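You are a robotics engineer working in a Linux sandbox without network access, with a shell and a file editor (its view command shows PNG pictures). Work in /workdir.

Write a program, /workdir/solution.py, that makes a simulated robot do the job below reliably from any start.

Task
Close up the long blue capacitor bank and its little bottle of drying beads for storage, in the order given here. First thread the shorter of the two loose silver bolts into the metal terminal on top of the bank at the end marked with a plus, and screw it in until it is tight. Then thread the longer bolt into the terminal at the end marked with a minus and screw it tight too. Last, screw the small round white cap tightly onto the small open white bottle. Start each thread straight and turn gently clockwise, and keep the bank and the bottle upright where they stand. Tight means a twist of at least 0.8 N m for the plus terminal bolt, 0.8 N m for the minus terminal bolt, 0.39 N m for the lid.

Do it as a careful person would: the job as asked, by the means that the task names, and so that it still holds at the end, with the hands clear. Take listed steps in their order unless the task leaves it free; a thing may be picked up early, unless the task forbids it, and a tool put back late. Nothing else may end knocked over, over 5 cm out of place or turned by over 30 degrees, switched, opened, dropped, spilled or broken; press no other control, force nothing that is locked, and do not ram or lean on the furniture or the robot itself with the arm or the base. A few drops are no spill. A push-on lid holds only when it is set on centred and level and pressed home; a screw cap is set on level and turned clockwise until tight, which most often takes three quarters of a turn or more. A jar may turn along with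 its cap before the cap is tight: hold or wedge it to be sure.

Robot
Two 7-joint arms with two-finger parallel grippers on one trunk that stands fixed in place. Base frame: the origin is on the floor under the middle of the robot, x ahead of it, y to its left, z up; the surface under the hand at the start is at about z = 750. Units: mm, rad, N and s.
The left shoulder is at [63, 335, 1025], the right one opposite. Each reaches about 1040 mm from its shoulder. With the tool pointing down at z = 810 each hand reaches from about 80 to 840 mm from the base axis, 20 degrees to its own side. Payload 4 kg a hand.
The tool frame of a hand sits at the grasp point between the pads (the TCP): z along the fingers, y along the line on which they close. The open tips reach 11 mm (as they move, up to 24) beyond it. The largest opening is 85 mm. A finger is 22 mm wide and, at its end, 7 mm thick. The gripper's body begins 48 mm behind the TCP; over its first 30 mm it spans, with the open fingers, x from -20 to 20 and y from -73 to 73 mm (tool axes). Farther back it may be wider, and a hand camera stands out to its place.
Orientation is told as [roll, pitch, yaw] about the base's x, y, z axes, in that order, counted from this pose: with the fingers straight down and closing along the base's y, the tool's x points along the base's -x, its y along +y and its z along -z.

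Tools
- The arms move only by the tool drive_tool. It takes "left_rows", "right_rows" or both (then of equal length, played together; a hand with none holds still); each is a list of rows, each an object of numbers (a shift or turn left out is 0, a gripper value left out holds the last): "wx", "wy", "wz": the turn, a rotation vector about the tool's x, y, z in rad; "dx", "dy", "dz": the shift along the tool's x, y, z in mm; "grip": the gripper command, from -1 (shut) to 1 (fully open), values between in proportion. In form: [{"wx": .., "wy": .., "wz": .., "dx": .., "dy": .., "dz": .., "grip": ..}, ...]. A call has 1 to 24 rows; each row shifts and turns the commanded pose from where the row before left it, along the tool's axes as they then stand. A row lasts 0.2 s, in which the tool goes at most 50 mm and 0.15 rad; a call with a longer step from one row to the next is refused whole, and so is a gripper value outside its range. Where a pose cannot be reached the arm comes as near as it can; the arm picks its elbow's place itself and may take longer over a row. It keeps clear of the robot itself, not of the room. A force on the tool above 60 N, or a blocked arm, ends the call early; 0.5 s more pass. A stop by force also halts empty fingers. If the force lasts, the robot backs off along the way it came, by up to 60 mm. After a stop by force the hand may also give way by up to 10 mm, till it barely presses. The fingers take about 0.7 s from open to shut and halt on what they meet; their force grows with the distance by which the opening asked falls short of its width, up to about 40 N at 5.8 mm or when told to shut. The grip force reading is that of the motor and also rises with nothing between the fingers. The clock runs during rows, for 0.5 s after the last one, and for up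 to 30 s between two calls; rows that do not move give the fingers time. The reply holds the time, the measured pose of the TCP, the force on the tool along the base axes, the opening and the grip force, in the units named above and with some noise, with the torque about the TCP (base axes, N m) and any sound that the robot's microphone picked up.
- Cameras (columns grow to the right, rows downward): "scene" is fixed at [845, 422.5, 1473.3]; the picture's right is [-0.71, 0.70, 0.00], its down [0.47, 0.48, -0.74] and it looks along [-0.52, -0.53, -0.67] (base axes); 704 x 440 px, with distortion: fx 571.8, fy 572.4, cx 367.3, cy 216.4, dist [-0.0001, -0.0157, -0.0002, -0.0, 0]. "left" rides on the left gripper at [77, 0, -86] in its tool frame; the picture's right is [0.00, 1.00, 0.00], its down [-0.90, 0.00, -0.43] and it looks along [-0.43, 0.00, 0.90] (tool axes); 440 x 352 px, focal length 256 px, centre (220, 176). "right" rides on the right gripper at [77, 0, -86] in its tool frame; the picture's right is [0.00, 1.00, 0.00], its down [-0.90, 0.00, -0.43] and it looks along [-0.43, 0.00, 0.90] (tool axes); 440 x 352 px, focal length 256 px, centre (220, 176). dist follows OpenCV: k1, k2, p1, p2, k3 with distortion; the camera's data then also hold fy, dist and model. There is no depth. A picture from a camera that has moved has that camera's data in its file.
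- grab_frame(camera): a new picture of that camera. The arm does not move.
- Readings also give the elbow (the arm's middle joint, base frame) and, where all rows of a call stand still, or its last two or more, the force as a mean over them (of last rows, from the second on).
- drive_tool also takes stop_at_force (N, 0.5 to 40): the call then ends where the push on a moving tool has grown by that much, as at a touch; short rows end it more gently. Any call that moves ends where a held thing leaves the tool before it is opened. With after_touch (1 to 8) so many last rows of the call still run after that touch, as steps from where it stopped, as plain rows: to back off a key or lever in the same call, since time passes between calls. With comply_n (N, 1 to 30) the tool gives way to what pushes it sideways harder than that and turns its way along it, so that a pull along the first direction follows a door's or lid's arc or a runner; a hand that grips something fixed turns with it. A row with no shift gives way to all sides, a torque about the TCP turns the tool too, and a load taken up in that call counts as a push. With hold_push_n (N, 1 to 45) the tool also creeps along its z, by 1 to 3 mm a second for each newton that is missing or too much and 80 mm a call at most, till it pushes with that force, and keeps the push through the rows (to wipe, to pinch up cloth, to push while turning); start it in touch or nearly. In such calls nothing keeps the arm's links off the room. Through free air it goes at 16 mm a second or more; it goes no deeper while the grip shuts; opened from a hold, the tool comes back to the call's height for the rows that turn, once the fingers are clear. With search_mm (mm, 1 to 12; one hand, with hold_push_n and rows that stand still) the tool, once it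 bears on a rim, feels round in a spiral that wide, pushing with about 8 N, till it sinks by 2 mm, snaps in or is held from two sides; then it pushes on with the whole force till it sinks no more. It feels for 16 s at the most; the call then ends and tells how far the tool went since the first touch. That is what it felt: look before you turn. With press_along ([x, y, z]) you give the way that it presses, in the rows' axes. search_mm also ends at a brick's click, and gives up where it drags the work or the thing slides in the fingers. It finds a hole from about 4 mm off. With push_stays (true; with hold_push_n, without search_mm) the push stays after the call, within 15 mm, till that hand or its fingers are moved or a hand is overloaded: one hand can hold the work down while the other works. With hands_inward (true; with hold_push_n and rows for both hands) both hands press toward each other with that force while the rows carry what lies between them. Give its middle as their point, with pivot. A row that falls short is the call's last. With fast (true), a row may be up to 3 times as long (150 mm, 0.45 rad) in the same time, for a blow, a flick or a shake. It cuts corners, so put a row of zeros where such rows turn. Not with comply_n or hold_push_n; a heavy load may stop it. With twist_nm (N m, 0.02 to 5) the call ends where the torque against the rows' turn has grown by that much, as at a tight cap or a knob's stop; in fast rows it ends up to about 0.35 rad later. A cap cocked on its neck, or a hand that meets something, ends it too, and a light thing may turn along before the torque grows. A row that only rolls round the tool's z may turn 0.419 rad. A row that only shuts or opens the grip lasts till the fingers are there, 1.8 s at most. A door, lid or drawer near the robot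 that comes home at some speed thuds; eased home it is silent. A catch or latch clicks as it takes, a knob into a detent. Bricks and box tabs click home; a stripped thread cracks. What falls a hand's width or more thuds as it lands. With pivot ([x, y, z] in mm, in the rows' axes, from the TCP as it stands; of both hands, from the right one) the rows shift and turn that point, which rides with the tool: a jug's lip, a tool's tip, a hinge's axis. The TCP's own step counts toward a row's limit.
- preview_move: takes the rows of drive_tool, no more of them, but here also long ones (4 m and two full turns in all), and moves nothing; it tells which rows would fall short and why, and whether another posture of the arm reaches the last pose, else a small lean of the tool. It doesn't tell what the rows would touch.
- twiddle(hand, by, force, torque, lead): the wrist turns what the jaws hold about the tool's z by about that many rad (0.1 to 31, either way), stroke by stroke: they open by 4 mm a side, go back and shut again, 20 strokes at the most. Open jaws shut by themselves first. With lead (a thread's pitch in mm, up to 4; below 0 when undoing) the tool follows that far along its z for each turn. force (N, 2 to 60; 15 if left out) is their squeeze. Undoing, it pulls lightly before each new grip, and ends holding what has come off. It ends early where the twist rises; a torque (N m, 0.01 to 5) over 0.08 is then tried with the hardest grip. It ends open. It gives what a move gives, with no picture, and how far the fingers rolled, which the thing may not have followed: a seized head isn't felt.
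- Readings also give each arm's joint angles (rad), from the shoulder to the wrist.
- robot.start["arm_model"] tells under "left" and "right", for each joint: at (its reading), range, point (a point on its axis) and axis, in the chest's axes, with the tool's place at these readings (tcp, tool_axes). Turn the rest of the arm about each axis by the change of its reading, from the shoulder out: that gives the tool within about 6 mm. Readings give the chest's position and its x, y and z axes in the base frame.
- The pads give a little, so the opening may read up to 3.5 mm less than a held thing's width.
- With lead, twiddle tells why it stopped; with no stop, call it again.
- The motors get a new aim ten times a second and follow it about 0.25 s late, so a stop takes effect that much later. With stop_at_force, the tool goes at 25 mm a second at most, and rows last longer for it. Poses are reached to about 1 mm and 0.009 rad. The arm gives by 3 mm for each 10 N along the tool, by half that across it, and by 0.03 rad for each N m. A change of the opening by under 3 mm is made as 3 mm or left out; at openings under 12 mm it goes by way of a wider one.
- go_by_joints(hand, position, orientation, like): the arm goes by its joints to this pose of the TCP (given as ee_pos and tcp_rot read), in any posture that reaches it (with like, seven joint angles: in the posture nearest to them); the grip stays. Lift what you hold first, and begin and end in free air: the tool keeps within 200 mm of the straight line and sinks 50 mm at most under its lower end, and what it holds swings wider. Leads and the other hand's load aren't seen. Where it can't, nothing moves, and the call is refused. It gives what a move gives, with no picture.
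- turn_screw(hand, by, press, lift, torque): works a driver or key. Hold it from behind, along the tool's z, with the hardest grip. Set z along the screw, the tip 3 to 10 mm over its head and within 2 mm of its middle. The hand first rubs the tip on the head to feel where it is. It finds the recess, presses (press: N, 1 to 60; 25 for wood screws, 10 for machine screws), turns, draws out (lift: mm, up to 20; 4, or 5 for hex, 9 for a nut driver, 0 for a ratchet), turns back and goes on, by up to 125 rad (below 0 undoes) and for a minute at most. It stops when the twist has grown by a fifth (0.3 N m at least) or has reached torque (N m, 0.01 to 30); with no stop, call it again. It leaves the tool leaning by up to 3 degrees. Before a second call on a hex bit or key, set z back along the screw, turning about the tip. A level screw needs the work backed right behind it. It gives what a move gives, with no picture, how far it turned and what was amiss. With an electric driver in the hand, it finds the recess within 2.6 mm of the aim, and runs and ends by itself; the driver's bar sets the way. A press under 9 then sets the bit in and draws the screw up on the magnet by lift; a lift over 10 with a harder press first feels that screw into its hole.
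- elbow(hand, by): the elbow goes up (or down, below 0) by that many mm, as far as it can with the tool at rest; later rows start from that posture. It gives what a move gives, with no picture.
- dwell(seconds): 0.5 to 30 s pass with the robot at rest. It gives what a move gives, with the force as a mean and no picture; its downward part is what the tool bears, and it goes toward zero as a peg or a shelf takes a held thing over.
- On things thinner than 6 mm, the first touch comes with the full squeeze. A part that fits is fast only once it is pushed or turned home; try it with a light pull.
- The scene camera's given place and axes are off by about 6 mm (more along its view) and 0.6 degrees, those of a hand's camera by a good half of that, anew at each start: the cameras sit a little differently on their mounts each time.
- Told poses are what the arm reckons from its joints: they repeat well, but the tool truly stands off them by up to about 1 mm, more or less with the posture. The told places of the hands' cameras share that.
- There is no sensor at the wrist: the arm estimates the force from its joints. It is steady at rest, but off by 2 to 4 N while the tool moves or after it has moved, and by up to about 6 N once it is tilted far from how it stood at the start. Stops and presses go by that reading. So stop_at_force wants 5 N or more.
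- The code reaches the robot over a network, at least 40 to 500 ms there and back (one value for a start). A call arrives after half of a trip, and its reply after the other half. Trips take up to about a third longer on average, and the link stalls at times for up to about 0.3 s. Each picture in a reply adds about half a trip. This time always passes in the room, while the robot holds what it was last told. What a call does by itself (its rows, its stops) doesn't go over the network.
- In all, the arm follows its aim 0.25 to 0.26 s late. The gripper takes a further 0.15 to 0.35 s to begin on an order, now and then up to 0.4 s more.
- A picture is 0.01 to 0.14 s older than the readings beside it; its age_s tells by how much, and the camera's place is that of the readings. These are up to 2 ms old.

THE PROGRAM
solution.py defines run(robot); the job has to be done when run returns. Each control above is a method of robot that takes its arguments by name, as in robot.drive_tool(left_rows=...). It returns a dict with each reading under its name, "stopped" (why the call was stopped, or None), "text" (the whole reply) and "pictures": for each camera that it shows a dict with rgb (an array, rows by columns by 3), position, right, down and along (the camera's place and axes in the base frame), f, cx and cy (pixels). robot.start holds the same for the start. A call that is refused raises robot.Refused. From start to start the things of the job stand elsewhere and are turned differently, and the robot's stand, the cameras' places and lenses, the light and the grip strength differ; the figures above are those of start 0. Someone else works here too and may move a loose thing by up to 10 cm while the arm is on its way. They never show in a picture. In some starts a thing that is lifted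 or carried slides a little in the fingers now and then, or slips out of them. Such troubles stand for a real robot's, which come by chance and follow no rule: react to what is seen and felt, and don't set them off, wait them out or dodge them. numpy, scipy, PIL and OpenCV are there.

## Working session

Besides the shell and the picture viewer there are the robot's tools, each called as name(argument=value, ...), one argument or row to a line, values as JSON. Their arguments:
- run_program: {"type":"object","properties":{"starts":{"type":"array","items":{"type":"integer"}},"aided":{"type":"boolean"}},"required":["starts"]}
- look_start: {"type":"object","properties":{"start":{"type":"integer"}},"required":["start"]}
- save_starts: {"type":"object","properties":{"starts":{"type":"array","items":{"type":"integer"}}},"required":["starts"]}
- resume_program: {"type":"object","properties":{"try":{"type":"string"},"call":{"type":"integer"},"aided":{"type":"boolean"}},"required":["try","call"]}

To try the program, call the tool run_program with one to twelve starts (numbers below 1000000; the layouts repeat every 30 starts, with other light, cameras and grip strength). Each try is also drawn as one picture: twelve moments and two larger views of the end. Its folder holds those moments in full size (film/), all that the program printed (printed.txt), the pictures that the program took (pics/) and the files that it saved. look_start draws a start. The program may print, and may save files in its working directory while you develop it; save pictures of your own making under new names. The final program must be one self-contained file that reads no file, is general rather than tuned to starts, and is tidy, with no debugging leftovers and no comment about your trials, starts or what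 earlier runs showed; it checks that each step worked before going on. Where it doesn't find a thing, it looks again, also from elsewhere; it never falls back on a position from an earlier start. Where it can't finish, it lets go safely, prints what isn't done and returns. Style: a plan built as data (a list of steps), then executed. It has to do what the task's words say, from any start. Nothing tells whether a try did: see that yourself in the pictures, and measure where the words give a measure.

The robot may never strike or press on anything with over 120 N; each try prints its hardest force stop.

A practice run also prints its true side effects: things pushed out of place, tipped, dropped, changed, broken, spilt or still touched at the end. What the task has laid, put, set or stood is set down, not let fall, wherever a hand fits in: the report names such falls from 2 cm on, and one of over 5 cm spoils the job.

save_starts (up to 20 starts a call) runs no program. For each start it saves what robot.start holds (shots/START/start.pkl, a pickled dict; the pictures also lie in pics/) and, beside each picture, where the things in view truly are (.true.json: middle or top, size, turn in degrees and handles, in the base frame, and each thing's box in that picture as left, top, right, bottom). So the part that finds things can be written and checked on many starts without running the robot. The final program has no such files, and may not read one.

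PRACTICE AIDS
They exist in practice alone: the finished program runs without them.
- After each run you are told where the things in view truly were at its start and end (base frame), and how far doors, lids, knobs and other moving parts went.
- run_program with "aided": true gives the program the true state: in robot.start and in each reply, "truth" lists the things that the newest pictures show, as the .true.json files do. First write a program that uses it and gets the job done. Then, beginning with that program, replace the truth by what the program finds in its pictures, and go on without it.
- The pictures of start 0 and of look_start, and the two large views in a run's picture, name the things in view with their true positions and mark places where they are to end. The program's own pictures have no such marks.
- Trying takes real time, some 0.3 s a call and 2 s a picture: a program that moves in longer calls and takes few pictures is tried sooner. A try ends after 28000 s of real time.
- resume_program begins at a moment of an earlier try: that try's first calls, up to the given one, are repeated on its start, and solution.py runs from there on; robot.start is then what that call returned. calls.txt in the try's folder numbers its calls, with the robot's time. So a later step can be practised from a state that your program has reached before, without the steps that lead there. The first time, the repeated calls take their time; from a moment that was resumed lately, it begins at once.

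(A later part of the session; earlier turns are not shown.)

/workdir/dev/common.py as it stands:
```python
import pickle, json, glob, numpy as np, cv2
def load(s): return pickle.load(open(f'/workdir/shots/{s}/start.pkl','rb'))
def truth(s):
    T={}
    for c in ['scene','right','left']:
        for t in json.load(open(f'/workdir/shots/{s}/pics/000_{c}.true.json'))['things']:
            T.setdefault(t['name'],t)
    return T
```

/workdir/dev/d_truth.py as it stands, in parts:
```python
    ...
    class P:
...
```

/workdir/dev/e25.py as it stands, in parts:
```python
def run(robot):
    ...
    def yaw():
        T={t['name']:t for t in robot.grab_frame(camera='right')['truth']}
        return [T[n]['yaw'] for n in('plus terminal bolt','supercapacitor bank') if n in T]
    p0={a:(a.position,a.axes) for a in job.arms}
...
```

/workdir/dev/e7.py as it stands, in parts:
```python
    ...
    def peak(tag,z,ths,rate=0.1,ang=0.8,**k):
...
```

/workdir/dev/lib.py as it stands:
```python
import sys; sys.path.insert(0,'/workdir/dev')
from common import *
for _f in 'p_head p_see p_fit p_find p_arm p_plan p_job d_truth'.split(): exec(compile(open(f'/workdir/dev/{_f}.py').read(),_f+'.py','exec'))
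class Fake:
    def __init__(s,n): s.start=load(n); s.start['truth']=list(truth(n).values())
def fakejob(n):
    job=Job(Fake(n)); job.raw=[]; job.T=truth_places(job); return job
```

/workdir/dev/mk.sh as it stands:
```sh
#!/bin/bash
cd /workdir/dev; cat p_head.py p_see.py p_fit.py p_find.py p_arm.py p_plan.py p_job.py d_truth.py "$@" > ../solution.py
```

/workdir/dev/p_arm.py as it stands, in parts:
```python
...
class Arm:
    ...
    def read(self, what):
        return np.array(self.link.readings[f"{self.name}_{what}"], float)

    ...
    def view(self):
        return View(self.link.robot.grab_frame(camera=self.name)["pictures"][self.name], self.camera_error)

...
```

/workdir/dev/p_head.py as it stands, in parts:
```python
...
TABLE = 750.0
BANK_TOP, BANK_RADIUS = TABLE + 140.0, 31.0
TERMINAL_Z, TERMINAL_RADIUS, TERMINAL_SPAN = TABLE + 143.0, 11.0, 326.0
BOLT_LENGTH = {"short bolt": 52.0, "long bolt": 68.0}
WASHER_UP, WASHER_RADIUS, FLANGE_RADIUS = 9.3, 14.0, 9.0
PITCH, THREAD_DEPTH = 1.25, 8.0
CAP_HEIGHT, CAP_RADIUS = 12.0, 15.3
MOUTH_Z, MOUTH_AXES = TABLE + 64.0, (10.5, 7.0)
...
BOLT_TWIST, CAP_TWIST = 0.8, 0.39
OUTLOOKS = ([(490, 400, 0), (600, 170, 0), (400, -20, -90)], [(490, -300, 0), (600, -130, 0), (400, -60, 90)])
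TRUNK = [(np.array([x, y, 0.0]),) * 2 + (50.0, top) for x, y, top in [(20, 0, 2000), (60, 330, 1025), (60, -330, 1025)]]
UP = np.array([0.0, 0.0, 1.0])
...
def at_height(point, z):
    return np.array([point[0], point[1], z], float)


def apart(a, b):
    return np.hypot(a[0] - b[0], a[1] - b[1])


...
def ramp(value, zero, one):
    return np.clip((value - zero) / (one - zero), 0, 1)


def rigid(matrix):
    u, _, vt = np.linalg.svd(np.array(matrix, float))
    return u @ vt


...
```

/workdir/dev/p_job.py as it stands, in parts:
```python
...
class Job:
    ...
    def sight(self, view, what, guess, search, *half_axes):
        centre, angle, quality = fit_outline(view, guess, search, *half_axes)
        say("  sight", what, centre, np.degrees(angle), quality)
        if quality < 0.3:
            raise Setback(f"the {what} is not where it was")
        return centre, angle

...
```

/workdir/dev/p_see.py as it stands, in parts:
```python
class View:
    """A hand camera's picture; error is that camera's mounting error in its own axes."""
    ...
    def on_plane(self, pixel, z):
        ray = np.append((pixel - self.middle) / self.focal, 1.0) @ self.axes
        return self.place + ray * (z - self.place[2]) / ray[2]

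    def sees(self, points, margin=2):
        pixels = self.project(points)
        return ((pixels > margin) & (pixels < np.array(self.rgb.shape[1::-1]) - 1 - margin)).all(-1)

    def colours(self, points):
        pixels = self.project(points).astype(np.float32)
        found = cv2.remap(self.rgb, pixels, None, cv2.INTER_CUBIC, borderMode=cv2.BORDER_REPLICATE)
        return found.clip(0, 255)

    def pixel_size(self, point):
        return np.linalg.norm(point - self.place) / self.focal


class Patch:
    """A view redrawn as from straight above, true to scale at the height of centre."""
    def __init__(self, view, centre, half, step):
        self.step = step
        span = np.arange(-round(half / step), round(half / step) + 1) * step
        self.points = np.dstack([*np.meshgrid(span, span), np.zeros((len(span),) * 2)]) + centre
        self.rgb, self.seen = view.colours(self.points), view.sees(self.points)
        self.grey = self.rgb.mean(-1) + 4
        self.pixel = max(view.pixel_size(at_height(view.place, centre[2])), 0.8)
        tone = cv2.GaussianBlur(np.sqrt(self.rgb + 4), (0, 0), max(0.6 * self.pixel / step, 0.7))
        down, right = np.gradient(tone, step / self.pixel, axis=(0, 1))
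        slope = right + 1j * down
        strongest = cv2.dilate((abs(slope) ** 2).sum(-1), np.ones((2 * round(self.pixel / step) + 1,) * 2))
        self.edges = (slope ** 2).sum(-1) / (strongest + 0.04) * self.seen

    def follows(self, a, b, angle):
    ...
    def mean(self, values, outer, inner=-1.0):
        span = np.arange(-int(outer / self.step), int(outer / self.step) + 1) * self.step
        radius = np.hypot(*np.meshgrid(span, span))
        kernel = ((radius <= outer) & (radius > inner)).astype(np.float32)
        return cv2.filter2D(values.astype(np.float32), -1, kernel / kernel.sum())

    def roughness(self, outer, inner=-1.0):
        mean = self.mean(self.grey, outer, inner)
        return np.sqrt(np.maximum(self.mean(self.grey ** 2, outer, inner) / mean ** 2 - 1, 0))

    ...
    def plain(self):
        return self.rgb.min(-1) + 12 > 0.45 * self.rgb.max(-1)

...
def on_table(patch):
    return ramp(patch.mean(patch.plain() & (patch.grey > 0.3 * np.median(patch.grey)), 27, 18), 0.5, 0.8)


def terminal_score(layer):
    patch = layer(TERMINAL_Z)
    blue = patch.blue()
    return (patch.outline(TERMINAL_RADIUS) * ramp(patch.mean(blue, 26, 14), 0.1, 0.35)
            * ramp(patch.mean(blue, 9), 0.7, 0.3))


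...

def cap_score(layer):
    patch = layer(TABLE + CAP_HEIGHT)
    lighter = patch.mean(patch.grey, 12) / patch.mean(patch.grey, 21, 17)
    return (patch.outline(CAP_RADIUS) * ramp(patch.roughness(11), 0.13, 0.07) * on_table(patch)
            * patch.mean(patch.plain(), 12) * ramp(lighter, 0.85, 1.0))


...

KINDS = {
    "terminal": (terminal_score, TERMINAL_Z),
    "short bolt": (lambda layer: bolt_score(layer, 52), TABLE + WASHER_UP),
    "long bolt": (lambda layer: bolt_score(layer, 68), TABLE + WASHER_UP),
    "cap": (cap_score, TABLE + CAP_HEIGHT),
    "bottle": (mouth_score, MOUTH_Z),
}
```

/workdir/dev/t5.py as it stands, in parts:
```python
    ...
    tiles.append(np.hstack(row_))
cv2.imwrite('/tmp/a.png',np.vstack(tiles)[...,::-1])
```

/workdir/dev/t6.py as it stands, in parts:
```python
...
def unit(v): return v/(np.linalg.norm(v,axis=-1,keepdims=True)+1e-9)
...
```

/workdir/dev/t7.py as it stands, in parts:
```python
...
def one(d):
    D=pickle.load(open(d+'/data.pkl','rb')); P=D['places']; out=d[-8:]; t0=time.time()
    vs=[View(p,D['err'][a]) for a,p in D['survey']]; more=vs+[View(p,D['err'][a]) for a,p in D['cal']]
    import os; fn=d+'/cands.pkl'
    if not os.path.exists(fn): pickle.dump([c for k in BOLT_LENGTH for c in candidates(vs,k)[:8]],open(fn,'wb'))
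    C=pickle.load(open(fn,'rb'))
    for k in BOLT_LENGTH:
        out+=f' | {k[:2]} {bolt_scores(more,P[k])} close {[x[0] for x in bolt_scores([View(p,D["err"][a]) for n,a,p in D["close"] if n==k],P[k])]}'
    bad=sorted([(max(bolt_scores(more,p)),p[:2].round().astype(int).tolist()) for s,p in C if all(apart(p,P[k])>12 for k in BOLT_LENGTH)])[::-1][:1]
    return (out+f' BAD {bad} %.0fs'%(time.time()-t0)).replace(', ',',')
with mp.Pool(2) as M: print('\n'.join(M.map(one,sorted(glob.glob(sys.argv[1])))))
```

```bash
cd /workdir; ls runs/028_start6/pics | grep left.png | tr '\n' ' '; python - <<'E'
import sys; sys.path.insert(0,'dev')
from lib import *
import glob,json
fs=sorted(glob.glob('runs/028_start6/pics/*left.png'))
print(fs[-3:]); 
j=json.load(open(fs[-1][:-4]+'.json')); print(j)
best=[]
for f in fs[-3:]:
    j=json.load(open(f[:-4]+'.json')); j['rgb']=cv2.imread(f)[...,::-1]
    v=View(j,np.array([2.32,-1.54,2.49,3.04e-3,5.84e-3,-1.59e-3]))
    c=np.array([647.7,17.1,885.]); d=v.place-c; d[2]=0; d/=np.linalg.norm(d); sd=np.cross(UP,d)
    pts=c+np.arange(-25,25,0.125)[None,:,None]*sd+np.arange(65,-5,-0.125)[:,None,None]*UP
    im=v.colours(pts).astype(np.uint8).copy()
    for z in range(0,61,10): cv2.line(im,(0,int((65-z)*8)),(20,int((65-z)*8)),(255,255,0)); cv2.putText(im,str(z),(22,int((65-z)*8)),0,0.4,(255,255,0))
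    best.append(im); print(v.place)
cv2.imwrite('/tmp/a.png',np.hstack(best)[...,::-1])
print(truth(0)['plus terminal nut'],truth(0)['plus terminal washer'],truth(0)['plus terminal bolt'])
E
```

```text
000_left.png 006_left.png 008_left.png 011_left.png 026_left.png 029_left.png 031_left.png 034_left.png 036_left.png 038_left.png 063_left.png 067_left.png 078_left.png 081_left.png 187_left.png 197_left.png ['runs/028_start6/pics/081_left.png', 'runs/028_start6/pics/187_left.png', 'runs/028_start6/pics/197_left.png']
{'position': [635.4, 133.8, 1009.6], 'right': [-0.9944, -0.1055, -0.0016], 'down': [-0.0598, 0.5759, -0.8153], 'along': [0.0869, -0.8107, -0.579], 'f': 256.3, 'cx': 220.0, 'cy': 176.0, 'age_s': 0.105}
[ 664.20326658   45.46642241 1061.80088552]
[ 687.27575495   84.82607404 1054.29200347]
[ 633.40145934  130.64977489 1009.41021855]
{'name': 'plus terminal nut', 'centre': [380.0, -130.0, 765.0], 'handles': [[380.0, -130.0, 765.0]], 'moves': 'turns', 'axis': [0.0, 0.0, 1.0], 'pivot': [380.0, -130.0, 758.0], 'now': 90.0, 'shut_open': [0.0, 7862.0], 'box': [329, 239, 337, 247]} {'name': 'plus terminal washer', 'centre': [380.0, -130.0, 758.0], 'moves': 'slides', 'axis': [0.0, 0.0, 1.0], 'now': -0.2, 'shut_open': [0.0, 27.0], 'box': [325, 240, 341, 251]} {'name': 'plus terminal bolt', 'centre': [380.0, -130.0, 776.0], 'size': [18.0, 18.0, 52.0], 'yaw': 90.0, 'tilt': 0, 'foot_top_z': [750.0, 802.0], 'box': [327, 225, 337, 243]}
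```

View /tmp/a.png

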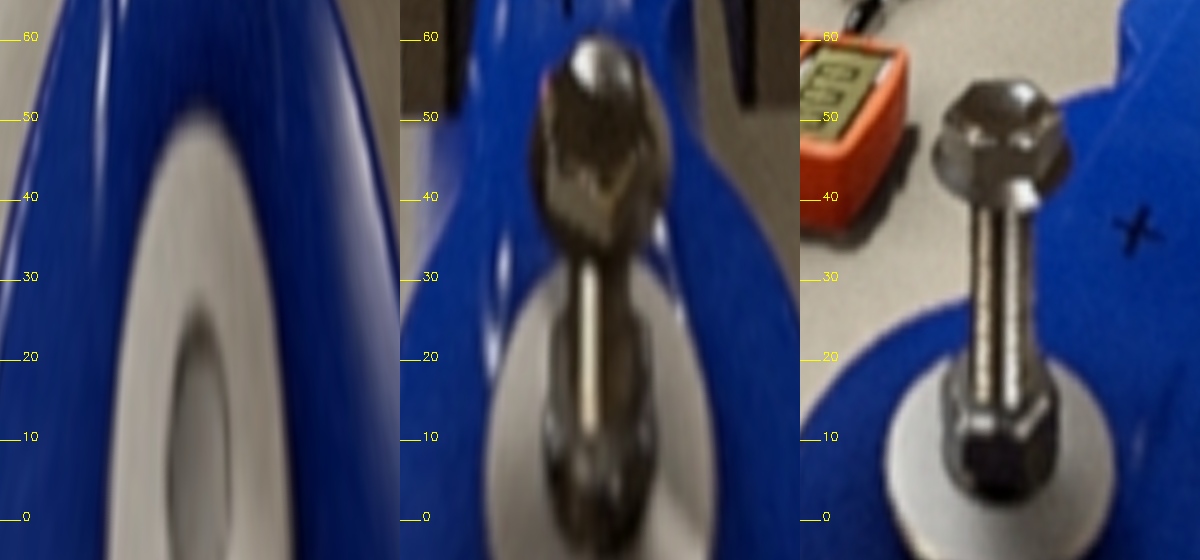

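```bash
cd /workdir/dev; cat > t8.py <<'E'
from lib import *
import glob,time,multiprocessing as mp
cv2.setNumThreads(1)
def bolt_parts(tip,axis,length):
    a=np.cross(axis,[0.3,0.1,1.0]); a/=np.linalg.norm(a); t=np.arange(24)[:,None]*np.pi/12
    ring=np.cos(t)*a+np.sin(t)*np.cross(axis,a)
    return [np.r_[tip+lo*axis+r*ring,tip+hi*axis+r*ring] for lo,hi,r in [(0,length-7,4),(7.7,9.3,14),(10,18,7),(length-8,length-6,8.6),(length-6,length-0.5,7)]]
def match(view,parts,search,step=1.0):
    pts=np.vstack(parts); z=pts[:,2].mean()
    flat=[view.place+(p-view.place)*((z-view.place[2])/(p[:,2:]-view.place[2])) for p in parts]
    allp=np.vstack(flat); centre=(allp.min(0)+allp.max(0))/2; half=int((allp.max(0)-centre).max())+9
    patch=Patch(view,centre,half+search,step); n=2*half+1
    mask=np.zeros((2*n,2*n),np.uint8)
    for f in flat: cv2.fillConvexPoly(mask,cv2.convexHull(np.rint((f[:,:2]-centre[:2]+half+0.25)*32).astype(np.int32)),1,shift=4)
    mask=cv2.resize(mask.astype(np.float32),(n,n),interpolation=cv2.INTER_AREA)
    dy,dx=np.gradient(cv2.GaussianBlur(mask,(0,0),0.7)); g=dx+1j*dy; rim=abs(g); k=g*g/(rim+1e-6)
    dist=cv2.distanceTransform((mask<0.5).astype(np.uint8),cv2.DIST_L2,3); band=((dist>2.5*patch.pixel+1)&(dist<2.5*patch.pixel+5)).astype(np.float32)
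    blue=cv2.morphologyEx(patch.blue().astype(np.uint8),cv2.MORPH_OPEN,np.ones((5,5)))
    free=(1-cv2.dilate(blue,np.ones((7,7))))*patch.seen
    C=lambda a,b: cv2.matchTemplate(np.asarray(a,np.float32),np.asarray(b,np.float32),cv2.TM_CCORR)
    e=patch.edges*free
    vis=C(free,rim)/rim.sum()
    edge=(C(e.real,k.real)+C(e.imag,k.imag))/rim.sum()
    clutter=C(abs(e),band)/band.sum()
    return edge,clutter,vis,min(1,1.2/view.pixel_size(centre))**2
def score(views,p,L,search=8):
    E=K=0;W=0.3; M=[]
    for v in views:
        if not(v.sees(at_height(p,750),8) and v.sees(at_height(p,750+L),8)) or apart(v.place,p)>1.5*(v.place[2]-750): continue
        e,c,vis,w=match(v,bolt_parts(at_height(p,750),UP,L),search)
        w=w*vis; E=E+w*cv2.dilate(e,np.ones((3,3))); K=K+w*c; W=W+w*vis
    if np.ndim(E)==0: return (0,0,0)
    s=(E-KK*K)/W; i=s.argmax(); return round(float(s.flat[i]),2),round(float((E/W).flat[i]),2),round(float((K/W).flat[i]),2)
KK=0.5
def one(d):
    D=pickle.load(open(d+'/data.pkl','rb')); P=D['places']; out=d[-8:]; t0=time.time()
    vs=[View(p,D['err'][a]) for a,p in D['survey']]; more=vs+[View(p,D['err'][a]) for a,p in D['cal']]
    C=pickle.load(open(d+'/cands.pkl','rb'))
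    for k in BOLT_LENGTH:
        cl=[View(p,D["err"][a]) for n,a,p in D["close"] if n==k]
        out+=f' | {k[:2]} {[score(more,P[k],L) for L in(52,68)]} close {[score(cl,P[k],L)[0] for L in(52,68)]}'
    bad=sorted([(max(score(more,p,L) for L in(52,68)),p[:2].round().astype(int).tolist()) for s,p in C if all(apart(p,P[k])>12 for k in BOLT_LENGTH)])[::-1][:1]
    return (out+f' BAD {bad} %.0fs'%(time.time()-t0)).replace(', ',',')
if __name__=='__main__':
  with mp.Pool(2) as M: print('\n'.join(M.map(one,sorted(glob.glob(sys.argv[1])))))
E
python t8.py '../runs/034_*'
```

```text
_start60 | sh [(0.19,0.33,0.28),(0.11,0.25,0.27)] close [0.13,0.06] | lo [(0.07,0.22,0.3),(0.15,0.28,0.26)] close [0.01,0.07] BAD [((0.02,0.15,0.25),[714,205])] 1s
_start61 | sh [(0.1,0.23,0.27),(0.06,0.2,0.29)] close [0.16,0.07] | lo [(0.07,0.23,0.32),(0.13,0.29,0.31)] close [0.14,0.18] BAD [((0.0,0.14,0.28),[714,206])] 1s
_start62 | sh [(0.14,0.28,0.28),(0.07,0.21,0.29)] close [0.13,0.05] | lo [(0.08,0.23,0.31),(0.14,0.28,0.28)] close [0.12,0.15] BAD [((0.01,0.1,0.19),[814,185])] 1s
_start63 | sh [(0.07,0.22,0.29),(0.01,0.15,0.28)] close [0.16,0.07] | lo [(0.07,0.22,0.3),(0.15,0.29,0.27)] close [0.1,0.14] BAD [((0.03,0.19,0.32),[501,386])] 1s
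_start64 | sh [(0.11,0.27,0.32),(0.03,0.18,0.29)] close [0.08,-0.01] | lo [(0.08,0.23,0.29),(0.16,0.29,0.26)] close [0.14,0.17] BAD [((0.1,0.25,0.3),[370,120])] 1s
_start65 | sh [(0.16,0.3,0.27),(0.07,0.2,0.28)] close [0.15,0.08] | lo [(0.1,0.24,0.29),(0.2,0.32,0.25)] close [0.09,0.14] BAD [((0.11,0.26,0.3),[319,119])] 1s
_start66 | sh [(0.14,0.28,0.29),(0.07,0.21,0.28)] close [0.16,0.05] | lo [(0.06,0.22,0.31),(0.13,0.27,0.28)] close [0.1,0.15] BAD [((0.1,0.25,0.3),[370,122])] 1s
_start67 | sh [(0.18,0.29,0.22),(0.11,0.21,0.21)] close [0.03,-0.0] | lo [(0.11,0.25,0.29),(0.21,0.34,0.27)] close [0.1,0.18] BAD [((0.02,0.16,0.27),[714,101])] 1s
_start68 | sh [(0.11,0.25,0.29),(0.05,0.19,0.28)] close [0.15,0.07] | lo [(0.07,0.22,0.29),(0.18,0.3,0.25)] close [0.11,0.16] BAD [((0.11,0.26,0.29),[420,121])] 1s
_start69 | sh [(0.17,0.29,0.23),(0.11,0.22,0.22)] close [0.14,0.06] | lo [(0.09,0.23,0.27),(0.18,0.29,0.22)] close [0.1,0.16] BAD [((0.02,0.16,0.27),[677,111])] 1s
_start70 | sh [(0.13,0.25,0.24),(0.05,0.17,0.23)] close [0.18,0.08] | lo [(0.06,0.22,0.3),(0.14,0.28,0.27)] close [0.07,0.11] BAD [((0.03,0.08,0.11),[894,154])] 1s
_start71 | sh [(0.15,0.27,0.25),(0.06,0.18,0.25)] close [0.15,0.07] | lo [(0.05,0.22,0.33),(0.14,0.29,0.3)] close [0.05,0.1] BAD [((0.12,0.26,0.28),[420,120])] 1s
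```

```bash
cd /workdir/dev; cat > t9.py <<'E'
import t8; from t8 import *
src=open('p_see.py').read()
def variant(args):
    c,norm,KK,sig,cc=args
    s=src.replace("self.edges = (slope ** 2).sum(-1) / (strongest + 0.04) * self.seen",
      f"pw=(abs(slope)**2).sum(-1); self.edges = (slope ** 2).sum(-1) / ({norm}*strongest+(1-{norm})*pw + {c}) * self.seen; self.busy=pw/(pw+{cc})").replace('0.6 * self.pixel',f'{sig} * self.pixel')
    g=dict(vars(t8)); exec(s,g); t8.Patch=g['Patch']; t8.KK=KK
    import inspect
    exec(open('t8.py').read().split('def match')[1].split('def score')[0].join(['def match','']).replace('C(abs(e),band)','C(patch.busy*free,band)'),vars(t8))
    T=[];W=[];B=[];CL=[]
    for d in sorted(glob.glob('../runs/034_*')):
        D=pickle.load(open(d+'/data.pkl','rb')); P=D['places']
        more=[View(p,D['err'][a]) for a,p in D['survey']+D['cal']]
        C=pickle.load(open(d+'/cands.pkl','rb'))
        for k,L in BOLT_LENGTH.items():
            T.append(score(more,P[k],L)[0]); W.append(T[-1]-score(more,P[k],120-L)[0])
            CL.append(score([View(p,D["err"][a]) for n,a,p in D["close"] if n==k],P[k],L)[0])
        B.append(max(max(score(more,p,L)[0] for L in(52,68)) for s,p in C if all(apart(p,P[k])>25 for k in P)))
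    return args,'true',np.sort(T)[[0,1,12]],'lenmargin',np.sort(W)[[0,1,12]].round(2),'close',np.sort(CL)[[0,1,12]],'bad',np.sort(B)[[-1,-2,6]]
with mp.Pool(2) as M:
    for r in M.imap(variant,[(0.04,1,0.5,0.6,0.04),(0.04,0,0.5,0.6,0.04),(0.01,0,0.5,0.6,0.04),(0.01,0,0.5,0.6,0.15),(0.01,0,1,0.6,0.15),(0.01,0.3,0.5,0.6,0.15),(0.01,0,0.5,0.9,0.1),(0.01,0,0.5,0.4,0.2),(0.003,0,0.5,0.6,0.15),(0.1,0,0.5,0.6,0.3)]): print(*r)
E
python t9.py
```

```text
(0.04, 1, 0.5, 0.6, 0.04) true [-0.01 -0.01  0.07] lenmargin [0.04 0.06 0.1 ] close [-0.06 -0.01  0.09] bad [ 0.01 -0.03 -0.05]
(0.04, 0, 0.5, 0.6, 0.04) true [0.15 0.15 0.27] lenmargin [0.07 0.09 0.17] close [0.05 0.14 0.27] bad [0.08 0.05 0.01]
(0.01, 0, 0.5, 0.6, 0.04) true [0.17 0.17 0.3 ] lenmargin [0.07 0.1  0.17] close [0.07 0.17 0.3 ] bad [0.08 0.07 0.03]
(0.01, 0, 0.5, 0.6, 0.15) true [0.27 0.27 0.39] lenmargin [0.06 0.11 0.18] close [0.17 0.26 0.39] bad [0.16 0.13 0.1 ]
(0.01, 0, 1, 0.6, 0.15) true [0.11 0.13 0.28] lenmargin [0.07 0.1  0.19] close [0.05 0.11 0.29] bad [ 0.05 -0.   -0.02]
(0.01, 0.3, 0.5, 0.6, 0.15) true [0.16 0.17 0.26] lenmargin [0.05 0.09 0.12] close [0.1  0.17 0.27] bad [0.08 0.07 0.04]
(0.01, 0, 0.5, 0.9, 0.1) true [0.23 0.25 0.38] lenmargin [0.06 0.1  0.17] close [0.14 0.24 0.36] bad [0.16 0.15 0.1 ]
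(0.01, 0, 0.5, 0.4, 0.2) true [0.28 0.28 0.4 ] lenmargin [0.07 0.11 0.17] close [0.19 0.28 0.4 ] bad [0.15 0.14 0.09]
(0.003, 0, 0.5, 0.6, 0.15) true [0.27 0.27 0.4 ] lenmargin [0.07 0.1  0.17] close [0.18 0.27 0.4 ] bad [0.16 0.15 0.12]
(0.1, 0, 0.5, 0.6, 0.3) true [0.27 0.27 0.38] lenmargin [0.07 0.1  0.15] close [0.16 0.24 0.37] bad [0.15 0.13 0.09]
```

```bash
cd /workdir/dev; python - <<'E'
s=open('p_see.py').read()
s=s.replace('''        strongest = cv2.dilate((abs(slope) ** 2).sum(-1), np.ones((2 * round(self.pixel / step) + 1,) * 2))
        self.edges = (slope ** 2).sum(-1) / (strongest + 0.04) * self.seen
''','''        power, direction = (abs(slope) ** 2).sum(-1), (slope ** 2).sum(-1) * self.seen
        strongest = cv2.dilate(power, np.ones((2 * round(self.pixel / step) + 1,) * 2))
        self.edges, self.grain, self.busy = direction / (strongest + 0.04), direction / (power + 0.01), power / (power + 0.15)
''')
open('p_see.py','w').write(s)
E
cat > t10.py <<'E'
from lib import *
import glob
def clutter(views, bare):
    patches=[Patch(v,np.array([560.,0,TABLE]),760,2.5) for v in views]
    near=np.linalg.norm(patches[0].points-at_height(bare,TABLE),axis=-1)<60
    free=np.zeros(near.shape,bool); seen=free.copy()
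    tint=lambda rgb: np.log((rgb[...,[0,2]]+8)/(rgb[...,[1]]+8))
    for v,p in zip(views,patches):
        ok=p.seen&(np.linalg.norm(p.points-v.place,axis=-1)<560)
        calm=ok&(p.mean(p.busy,5)<0.25)&p.plain()
        if calm.sum()<100: continue
        ref=np.median(p.rgb[calm],0)
        like=calm&(abs(tint(cv2.blur(p.rgb,(3,3)))-tint(ref)).max(-1)<0.22)&(p.grey>0.4*ref.mean())
        free|=cv2.morphologyEx(like.astype(np.uint8),cv2.MORPH_OPEN,np.ones((7,7)))>0; seen|=ok
    n,lab=cv2.connectedComponents(free.astype(np.uint8)); main=lab==np.bincount(lab[free&near]).argmax()
    hull=np.zeros(near.shape,np.uint8); cv2.fillConvexPoly(hull,cv2.convexHull(cv2.findNonZero(main.astype(np.uint8))),1)
    things=cv2.morphologyEx((cv2.erode(hull,np.ones((13,13)))&seen&~main).astype(np.uint8),cv2.MORPH_OPEN,np.ones((3,3)))
    im=np.zeros(near.shape+(3,),np.uint8); best=np.full(near.shape,1e9)
    for v,p in zip(views,patches):
        d=np.where(p.seen,np.linalg.norm(p.points-v.place,axis=-1),1e9); m=d<best; im[m]=p.rgb[m]; best=np.minimum(best,d)
    im[things>0]=im[things>0]//2+np.array([120,0,120],np.uint8)
    im[cv2.morphologyEx(hull,cv2.MORPH_GRADIENT,np.ones((2,2)))>0]=(0,255,0)
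    return im[:,130:470]
tiles=[]
for d in sorted(glob.glob('../runs/034_*'))[:8]:
    D=pickle.load(open(d+'/data.pkl','rb')); P=D['places']
    tiles.append(clutter([View(p,D['err'][a]) for a,p in D['survey']],P['cap']))
cv2.imwrite('/tmp/a.png',np.vstack([np.hstack(tiles[:4]),np.hstack(tiles[4:])])[...,::-1])
E
python t10.py
```

```text
(no output)
```

View /tmp/a.png

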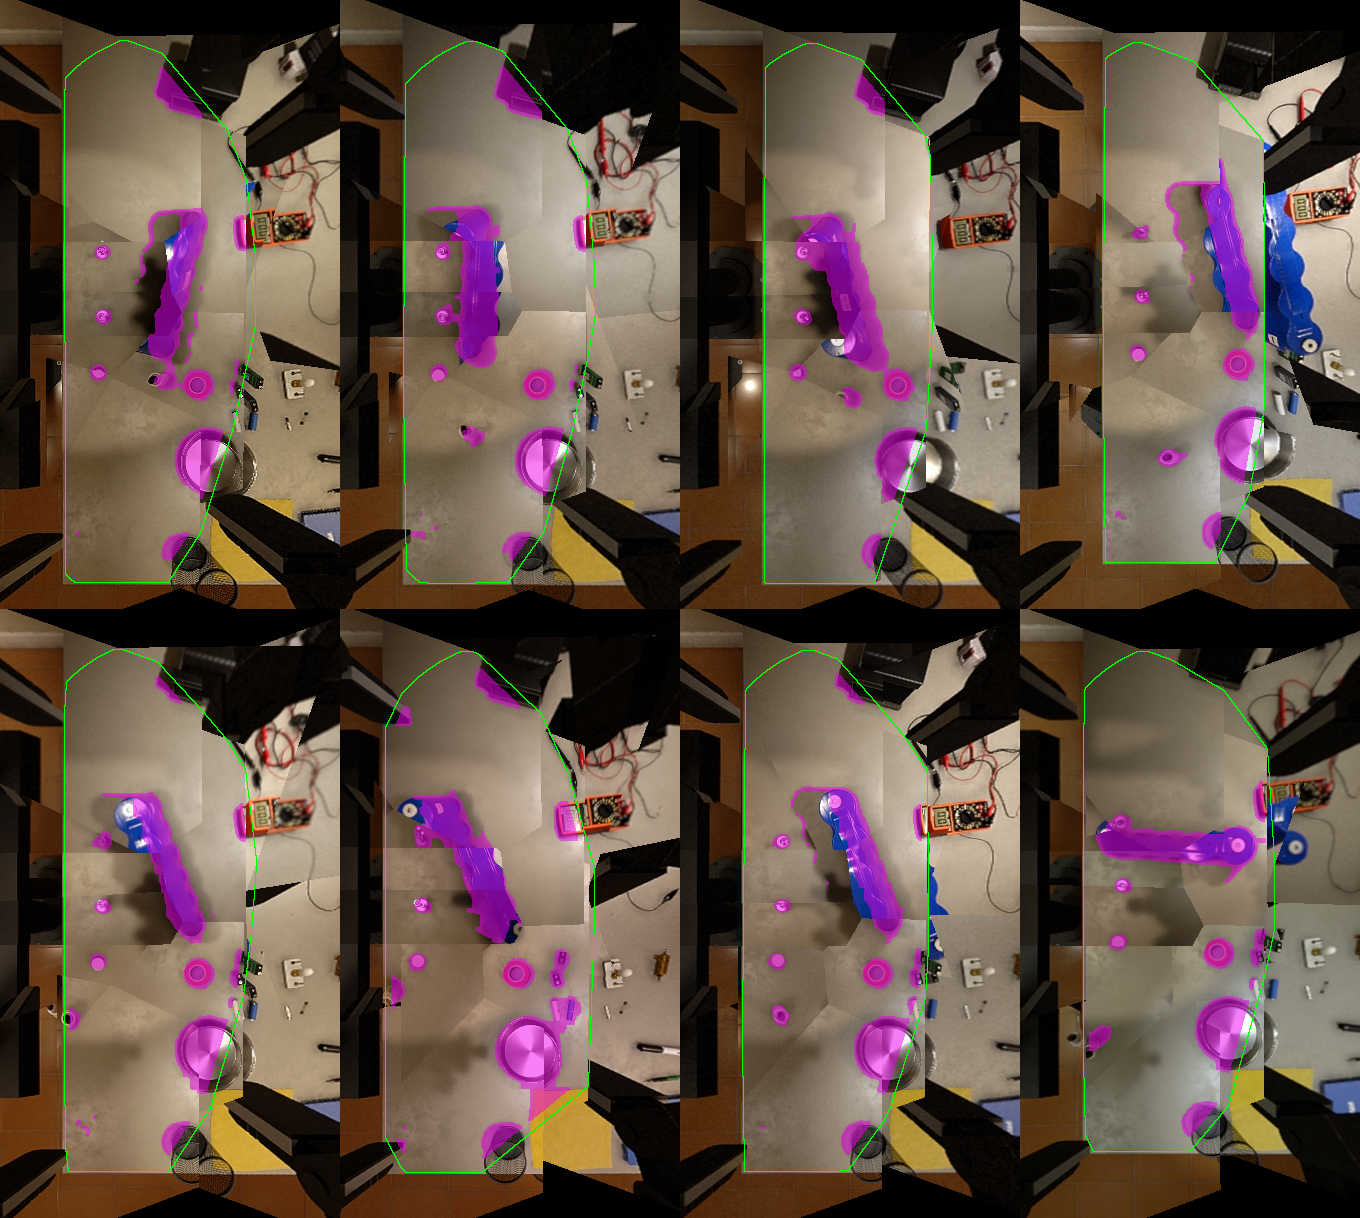

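```bash
cd /workdir/dev; python - <<'E'
s=open('p_see.py').read()
a=s.index('def terminal_score')
s=s[:a]+'''def terminal_score(layer, z=TERMINAL_Z, radius=TERMINAL_RADIUS):
    patch = layer(z)
    blue = patch.blue()
    return (patch.outline(radius) * ramp(patch.mean(blue, radius + 15, radius + 3), 0.1, 0.35)
            * ramp(patch.mean(blue, 9), 0.7, 0.3))


def bolt_score(layer):
    foot, flanges = layer(TABLE + WASHER_UP), []
    for length in BOLT_LENGTH.values():
        head = layer(TABLE + length - 6)
        flanges.append(cv2.dilate(head.outline(FLANGE_RADIUS), np.ones((3, 3))).clip(0)
                       * ramp(head.roughness(8), 0.03, 0.08) * ramp(head.mean(head.plain(), 8), 0.5, 0.8))
    return np.sqrt(foot.outline(WASHER_RADIUS).clip(0) * np.max(flanges, 0)) * on_table(foot)


'''+s[s.index('def cap_score'):s.index('KINDS = ')]+'''KINDS = {
    "terminal": (terminal_score, TERMINAL_Z),
    "washer": (lambda layer: terminal_score(layer, SEAT_Z + 2, WASHER_RADIUS), SEAT_Z + 2),
    "bolt": (bolt_score, TABLE + WASHER_UP),
    "cap": (cap_score, TABLE + CAP_HEIGHT),
    "bottle": (mouth_score, MOUTH_Z),
}
'''
open('p_see.py','w').write(s)
h=open('p_head.py').read()
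h=h.replace('9.3, 14.0, 9.0','9.3, 14.0, 8.6').replace('PITCH, THREAD_DEPTH = 1.25, 8.0','PITCH, THREAD_DEPTH = 1.25, 8.0\nSEAT_Z = TERMINAL_Z + WASHER_UP - THREAD_DEPTH')
h=h.replace('[(490, 400, 0), (600, 170, 0), (400, -20, -90)]','[(490, 420, 0), (440, 230, 0), (600, 170, 0), (400, -20, -90)]').replace('[(490, -300, 0), (600, -130, 0), (400, -60, 90)]','[(490, -330, 0), (440, -200, 0), (600, -130, 0), (400, -60, 90)]')
h=h.replace('''def rigid(''','''def unit(vector):
    return vector / np.linalg.norm(vector)


def rigid(''')
open('p_head.py','w').write(h)
E
cat > p_find.py <<'E'

def score_map(view, kind, centre, half, step):
    score, height = KINDS[kind]
    layer = functools.lru_cache(None)(lambda z: Patch(view, at_height(centre, z), half, step))
    return layer(height), score(layer)


def support(views, kind, point):
    """How much the better half of the views that take in point show such a thing there."""
    scores = []
    for view in views:
        if view.sees(point, 10):
            patch, score = score_map(view, kind, point, 45, 1.0)
            scores.append(score[np.linalg.norm(patch.points - point, axis=-1) < 7].max())
    return np.mean(sorted(scores + [0.0], reverse=True)[:max(2, (len(scores) + 1) // 2)])


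def spots(views, kind):
    """Places where some view shows what may be such a thing."""
    peaks, places = [], []
    for view in views:
        patch, score = score_map(view, kind, view.on_plane(view.middle, TABLE), 380, 1.25)
        peaks += patch.peaks(score, 0.12)[:4]
    for _, place in sorted(peaks, key=lambda peak: -peak[0]):
        if all(apart(place, other) > 12 for other in places):
            places.append(place)
    return places


def candidates(views, kind):
    """Support and place of each spot, best first."""
    return sorted(((support(views, kind, place), place) for place in spots(views, kind)), key=lambda found: -found[0])


def bolt_parts(tip, axis, length):
    """Rim points of a bolt's shank, washer, nut, flange and head."""
    across, t = unit(np.cross(axis, [0.3, 0.1, 1.0])), np.arange(24)[:, None] * np.pi / 12
    ring = np.cos(t) * across + np.sin(t) * np.cross(axis, across)
    sizes = [(0, length - 7, 4), (WASHER_UP - 1.6, WASHER_UP, WASHER_RADIUS), (10, 18, 7),
             (length - 8, length - 6, FLANGE_RADIUS), (length - 6, length - 0.5, 7)]
    return [np.r_[tip + low * axis + radius * ring, tip + high * axis + radius * ring] for low, high, radius in sizes]


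def correlate(image, kernel):
    return cv2.matchTemplate(np.asarray(image, np.float32), np.asarray(kernel, np.float32), cv2.TM_CCORR)


def silhouette_match(view, parts, search):
    """For each level shift of the parts: how well edges follow their outline, and how much of it is in sight."""
    z = np.vstack(parts)[:, 2].mean()
    flat = [view.place + (part - view.place) * (z - view.place[2]) / (part[:, 2:] - view.place[2]) for part in parts]
    low, high = np.vstack(flat).min(0), np.vstack(flat).max(0)
    centre, half = (low + high) / 2, int((high - low).max() / 2) + 9
    patch, mask = Patch(view, centre, half + search, 1.0), np.zeros((4 * half + 2,) * 2, np.uint8)
    for part in flat:
        corners = np.rint(((part - centre)[:, :2] + half + 0.25) * 32).astype(np.int32)
        cv2.fillConvexPoly(mask, cv2.convexHull(corners), 1, shift=4)
    mask = cv2.resize(mask.astype(np.float32), None, fx=0.5, fy=0.5, interpolation=cv2.INTER_AREA)
    down, right = np.gradient(cv2.GaussianBlur(mask, (0, 0), 0.7))
    rim = np.hypot(down, right)
    outline = (right + 1j * down) ** 2 / (rim + 1e-6) / rim.sum()
    band = abs(cv2.distanceTransform((mask < 0.5).astype(np.uint8), cv2.DIST_L2, 3) - 2.5 * patch.pixel - 3) < 2
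    bank = cv2.morphologyEx(patch.blue().astype(np.uint8), cv2.MORPH_OPEN, np.ones((5, 5)))
    free = (1 - cv2.dilate(bank, np.ones((7, 7)))) * patch.seen
    edges = sum(correlate(part(patch.grain) * free, part(outline)) for part in (np.real, np.imag))
    return cv2.dilate(edges, np.ones((3, 3))) - 0.5 * correlate(patch.busy * free, band / band.sum()), correlate(free, rim / rim.sum())


def bolt_match(views, tip, axis, length, search=8):
    """How much the views show a bolt of that length and direction near tip, and where its tip then is."""
    total, weights = np.zeros((2 * search + 1,) * 2), 0.3
    for view in views:
        if view.sees(np.array([tip, tip + length * axis]), 8).all() and apart(view.place, tip) < 1.5 * (view.place[2] - tip[2]):
            match, in_sight = silhouette_match(view, bolt_parts(tip, axis, length), search)
            weight = in_sight * min(1.0, 1.2 / view.pixel_size(tip)) ** 2
            total, weights = total + weight * match, weights + weight * in_sight
    score = total / weights
    y, x = np.unravel_index(score.argmax(), score.shape)
    return score[y, x], tip + [x - search, y - search, 0]


def cross_bar(views, terminal, other):
    """How dark the cross bar of the sign beside a terminal is, as a share of its long bar."""
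    along = unit(at_height(other - terminal, 0))
    span = np.arange(-24, 25) * 0.5
    grid = at_height(terminal, BANK_TOP) + (SIGN_INWARD + span[None, :, None]) * along + span[:, None, None] * np.cross(UP, along)
    bar = np.zeros((23, 23))
    for columns in (slice(1, 8), slice(15, 22)):
        bar[10:13, columns], bar[5:8, columns], bar[15:18, columns] = -2, 1, 1
    sums = np.zeros(2)
    for view in views:
        tone = np.log(view.colours(grid)[..., 2] + 10)
        tone = np.minimum(tone, np.median(tone) + 0.1)
        long_bar, cross = correlate(tone, bar), correlate(tone, bar.T)
        best = (long_bar + 0.5 * cross.clip(0)).argmax()
        sums += cross.flat[best], long_bar.flat[best]
    return sums[0] / max(sums[1], 4.0)


def other_things(views, bare):
    """Points of the table, 20 mm apart, that no view shows bare; the table is bare round the point bare."""
    patches = [Patch(view, np.array([560.0, 0.0, TABLE]), 760, 2.5) for view in views]
    points = patches[0].points
    free, seen = np.zeros((2,) + points.shape[:2], np.uint8)
    for view, patch in zip(views, patches):
        near = patch.seen & (np.linalg.norm(points - view.place, axis=-1) < 620)
        calm = near & (patch.mean(patch.busy, 5) < 0.25) & patch.plain()
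        if calm.sum() > 100:
            shade = np.log((cv2.blur(patch.rgb, (3, 3)) + 8) / (np.median(patch.rgb[calm], 0) + 8))
            alike = calm & (abs(shade - shade[..., 1:2]).max(-1) < 0.22) & (shade[..., 1] > -0.9)
            free |= cv2.morphologyEx(alike.astype(np.uint8), cv2.MORPH_OPEN, np.ones((7, 7)))
            seen |= near
    labels = cv2.connectedComponents(free)[1]
    around = labels[(free > 0) & (np.linalg.norm(points - bare, axis=-1) < 100)]
    if not len(around):
        return np.zeros((0, 3))
    table, hull = (labels == np.bincount(around).argmax()).astype(np.uint8), np.zeros_like(free)
    cv2.fillConvexPoly(hull, cv2.convexHull(cv2.findNonZero(table)), 1)
    things = cv2.morphologyEx(cv2.erode(hull, np.ones((13, 13))) & seen & (1 - table), cv2.MORPH_OPEN, np.ones((9, 9)))
    return points[::8, ::8][(things - cv2.erode(things, np.ones((17, 17))))[::8, ::8] > 0]
E
sed -i 's/^BANK_TOP, BANK_RADIUS = .*/BANK_TOP, BANK_RADIUS, SIGN_INWARD = TABLE + 140.0, 31.0, 49.0/' p_head.py
cat > t11.py <<'E'
from lib import *
import glob
for d in sorted(glob.glob('../runs/034_*')):
    D=pickle.load(open(d+'/data.pkl','rb')); P=D['places']; o=[]
    for n,m in(('plus','minus'),('minus','plus')):
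        vs=[View(p,D['err'][a]) for k,a,p in D['close'] if k==n]
        sv=[v for v in (View(p,D['err'][a]) for a,p in D['survey']) if v.sees(P[n],30) and v.pixel_size(P[n])<1.3]
        o+=[n,round(cross_bar(vs,P[n],P[m]),2),[round(float(cross_bar([v],P[n],P[m])),2) for v in vs],len(sv),round(cross_bar(sv,P[n],P[m]),2)]
    print(d[-2:],*o,len(other_things([View(p,D['err'][a]) for a,p in D['survey']],P['cap'])))
E
python t11.py
```

```text
60 plus 0.7 [0.56, 0.83] 1 0.88 minus -0.0 [0.02, -0.02] 1 0.07 143
61 plus 0.71 [0.54, 0.86] 1 0.79 minus -0.0 [0.02, -0.03] 0 0.0 152
62 plus 0.78 [0.87, 0.66] 1 -0.24 minus 0.0 [0.0, 0.0] 1 -0.02 115
63 plus 0.75 [0.64, 0.84] 1 0.81 minus -0.0 [0.0, -0.01] 1 0.01 108
64 plus 0.79 [0.83, 0.75] 2 0.71 minus -0.01 [-0.02, -0.01] 1 0.27 112
65 plus 0.7 [0.81, 0.58] 2 1.0 minus 0.0 [0.0, -0.0] 1 -0.04 177
66 plus 0.73 [0.84, 0.61] 2 0.82 minus -0.01 [-0.01, -0.01] 1 0.05 155
67 plus 0.82 [0.79, 0.86] 1 0.75 minus 0.03 [0.04, 0.03] 2 0.24 146
68 plus 0.82 [0.9, 0.73] 1 1.03 minus 0.01 [0.02, 0.01] 1 0.01 110
69 plus 0.66 [0.46, 0.84] 1 0.76 minus -0.0 [-0.0, -0.01] 1 -0.0 157
70 plus 0.74 [0.63, 0.84] 1 1.04 minus -0.04 [-0.03, -0.05] 2 0.02 119
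71 plus 0.74 [0.61, 0.88] 0 0.0 minus -0.01 [-0.01, -0.02] 4 0.01 126
```

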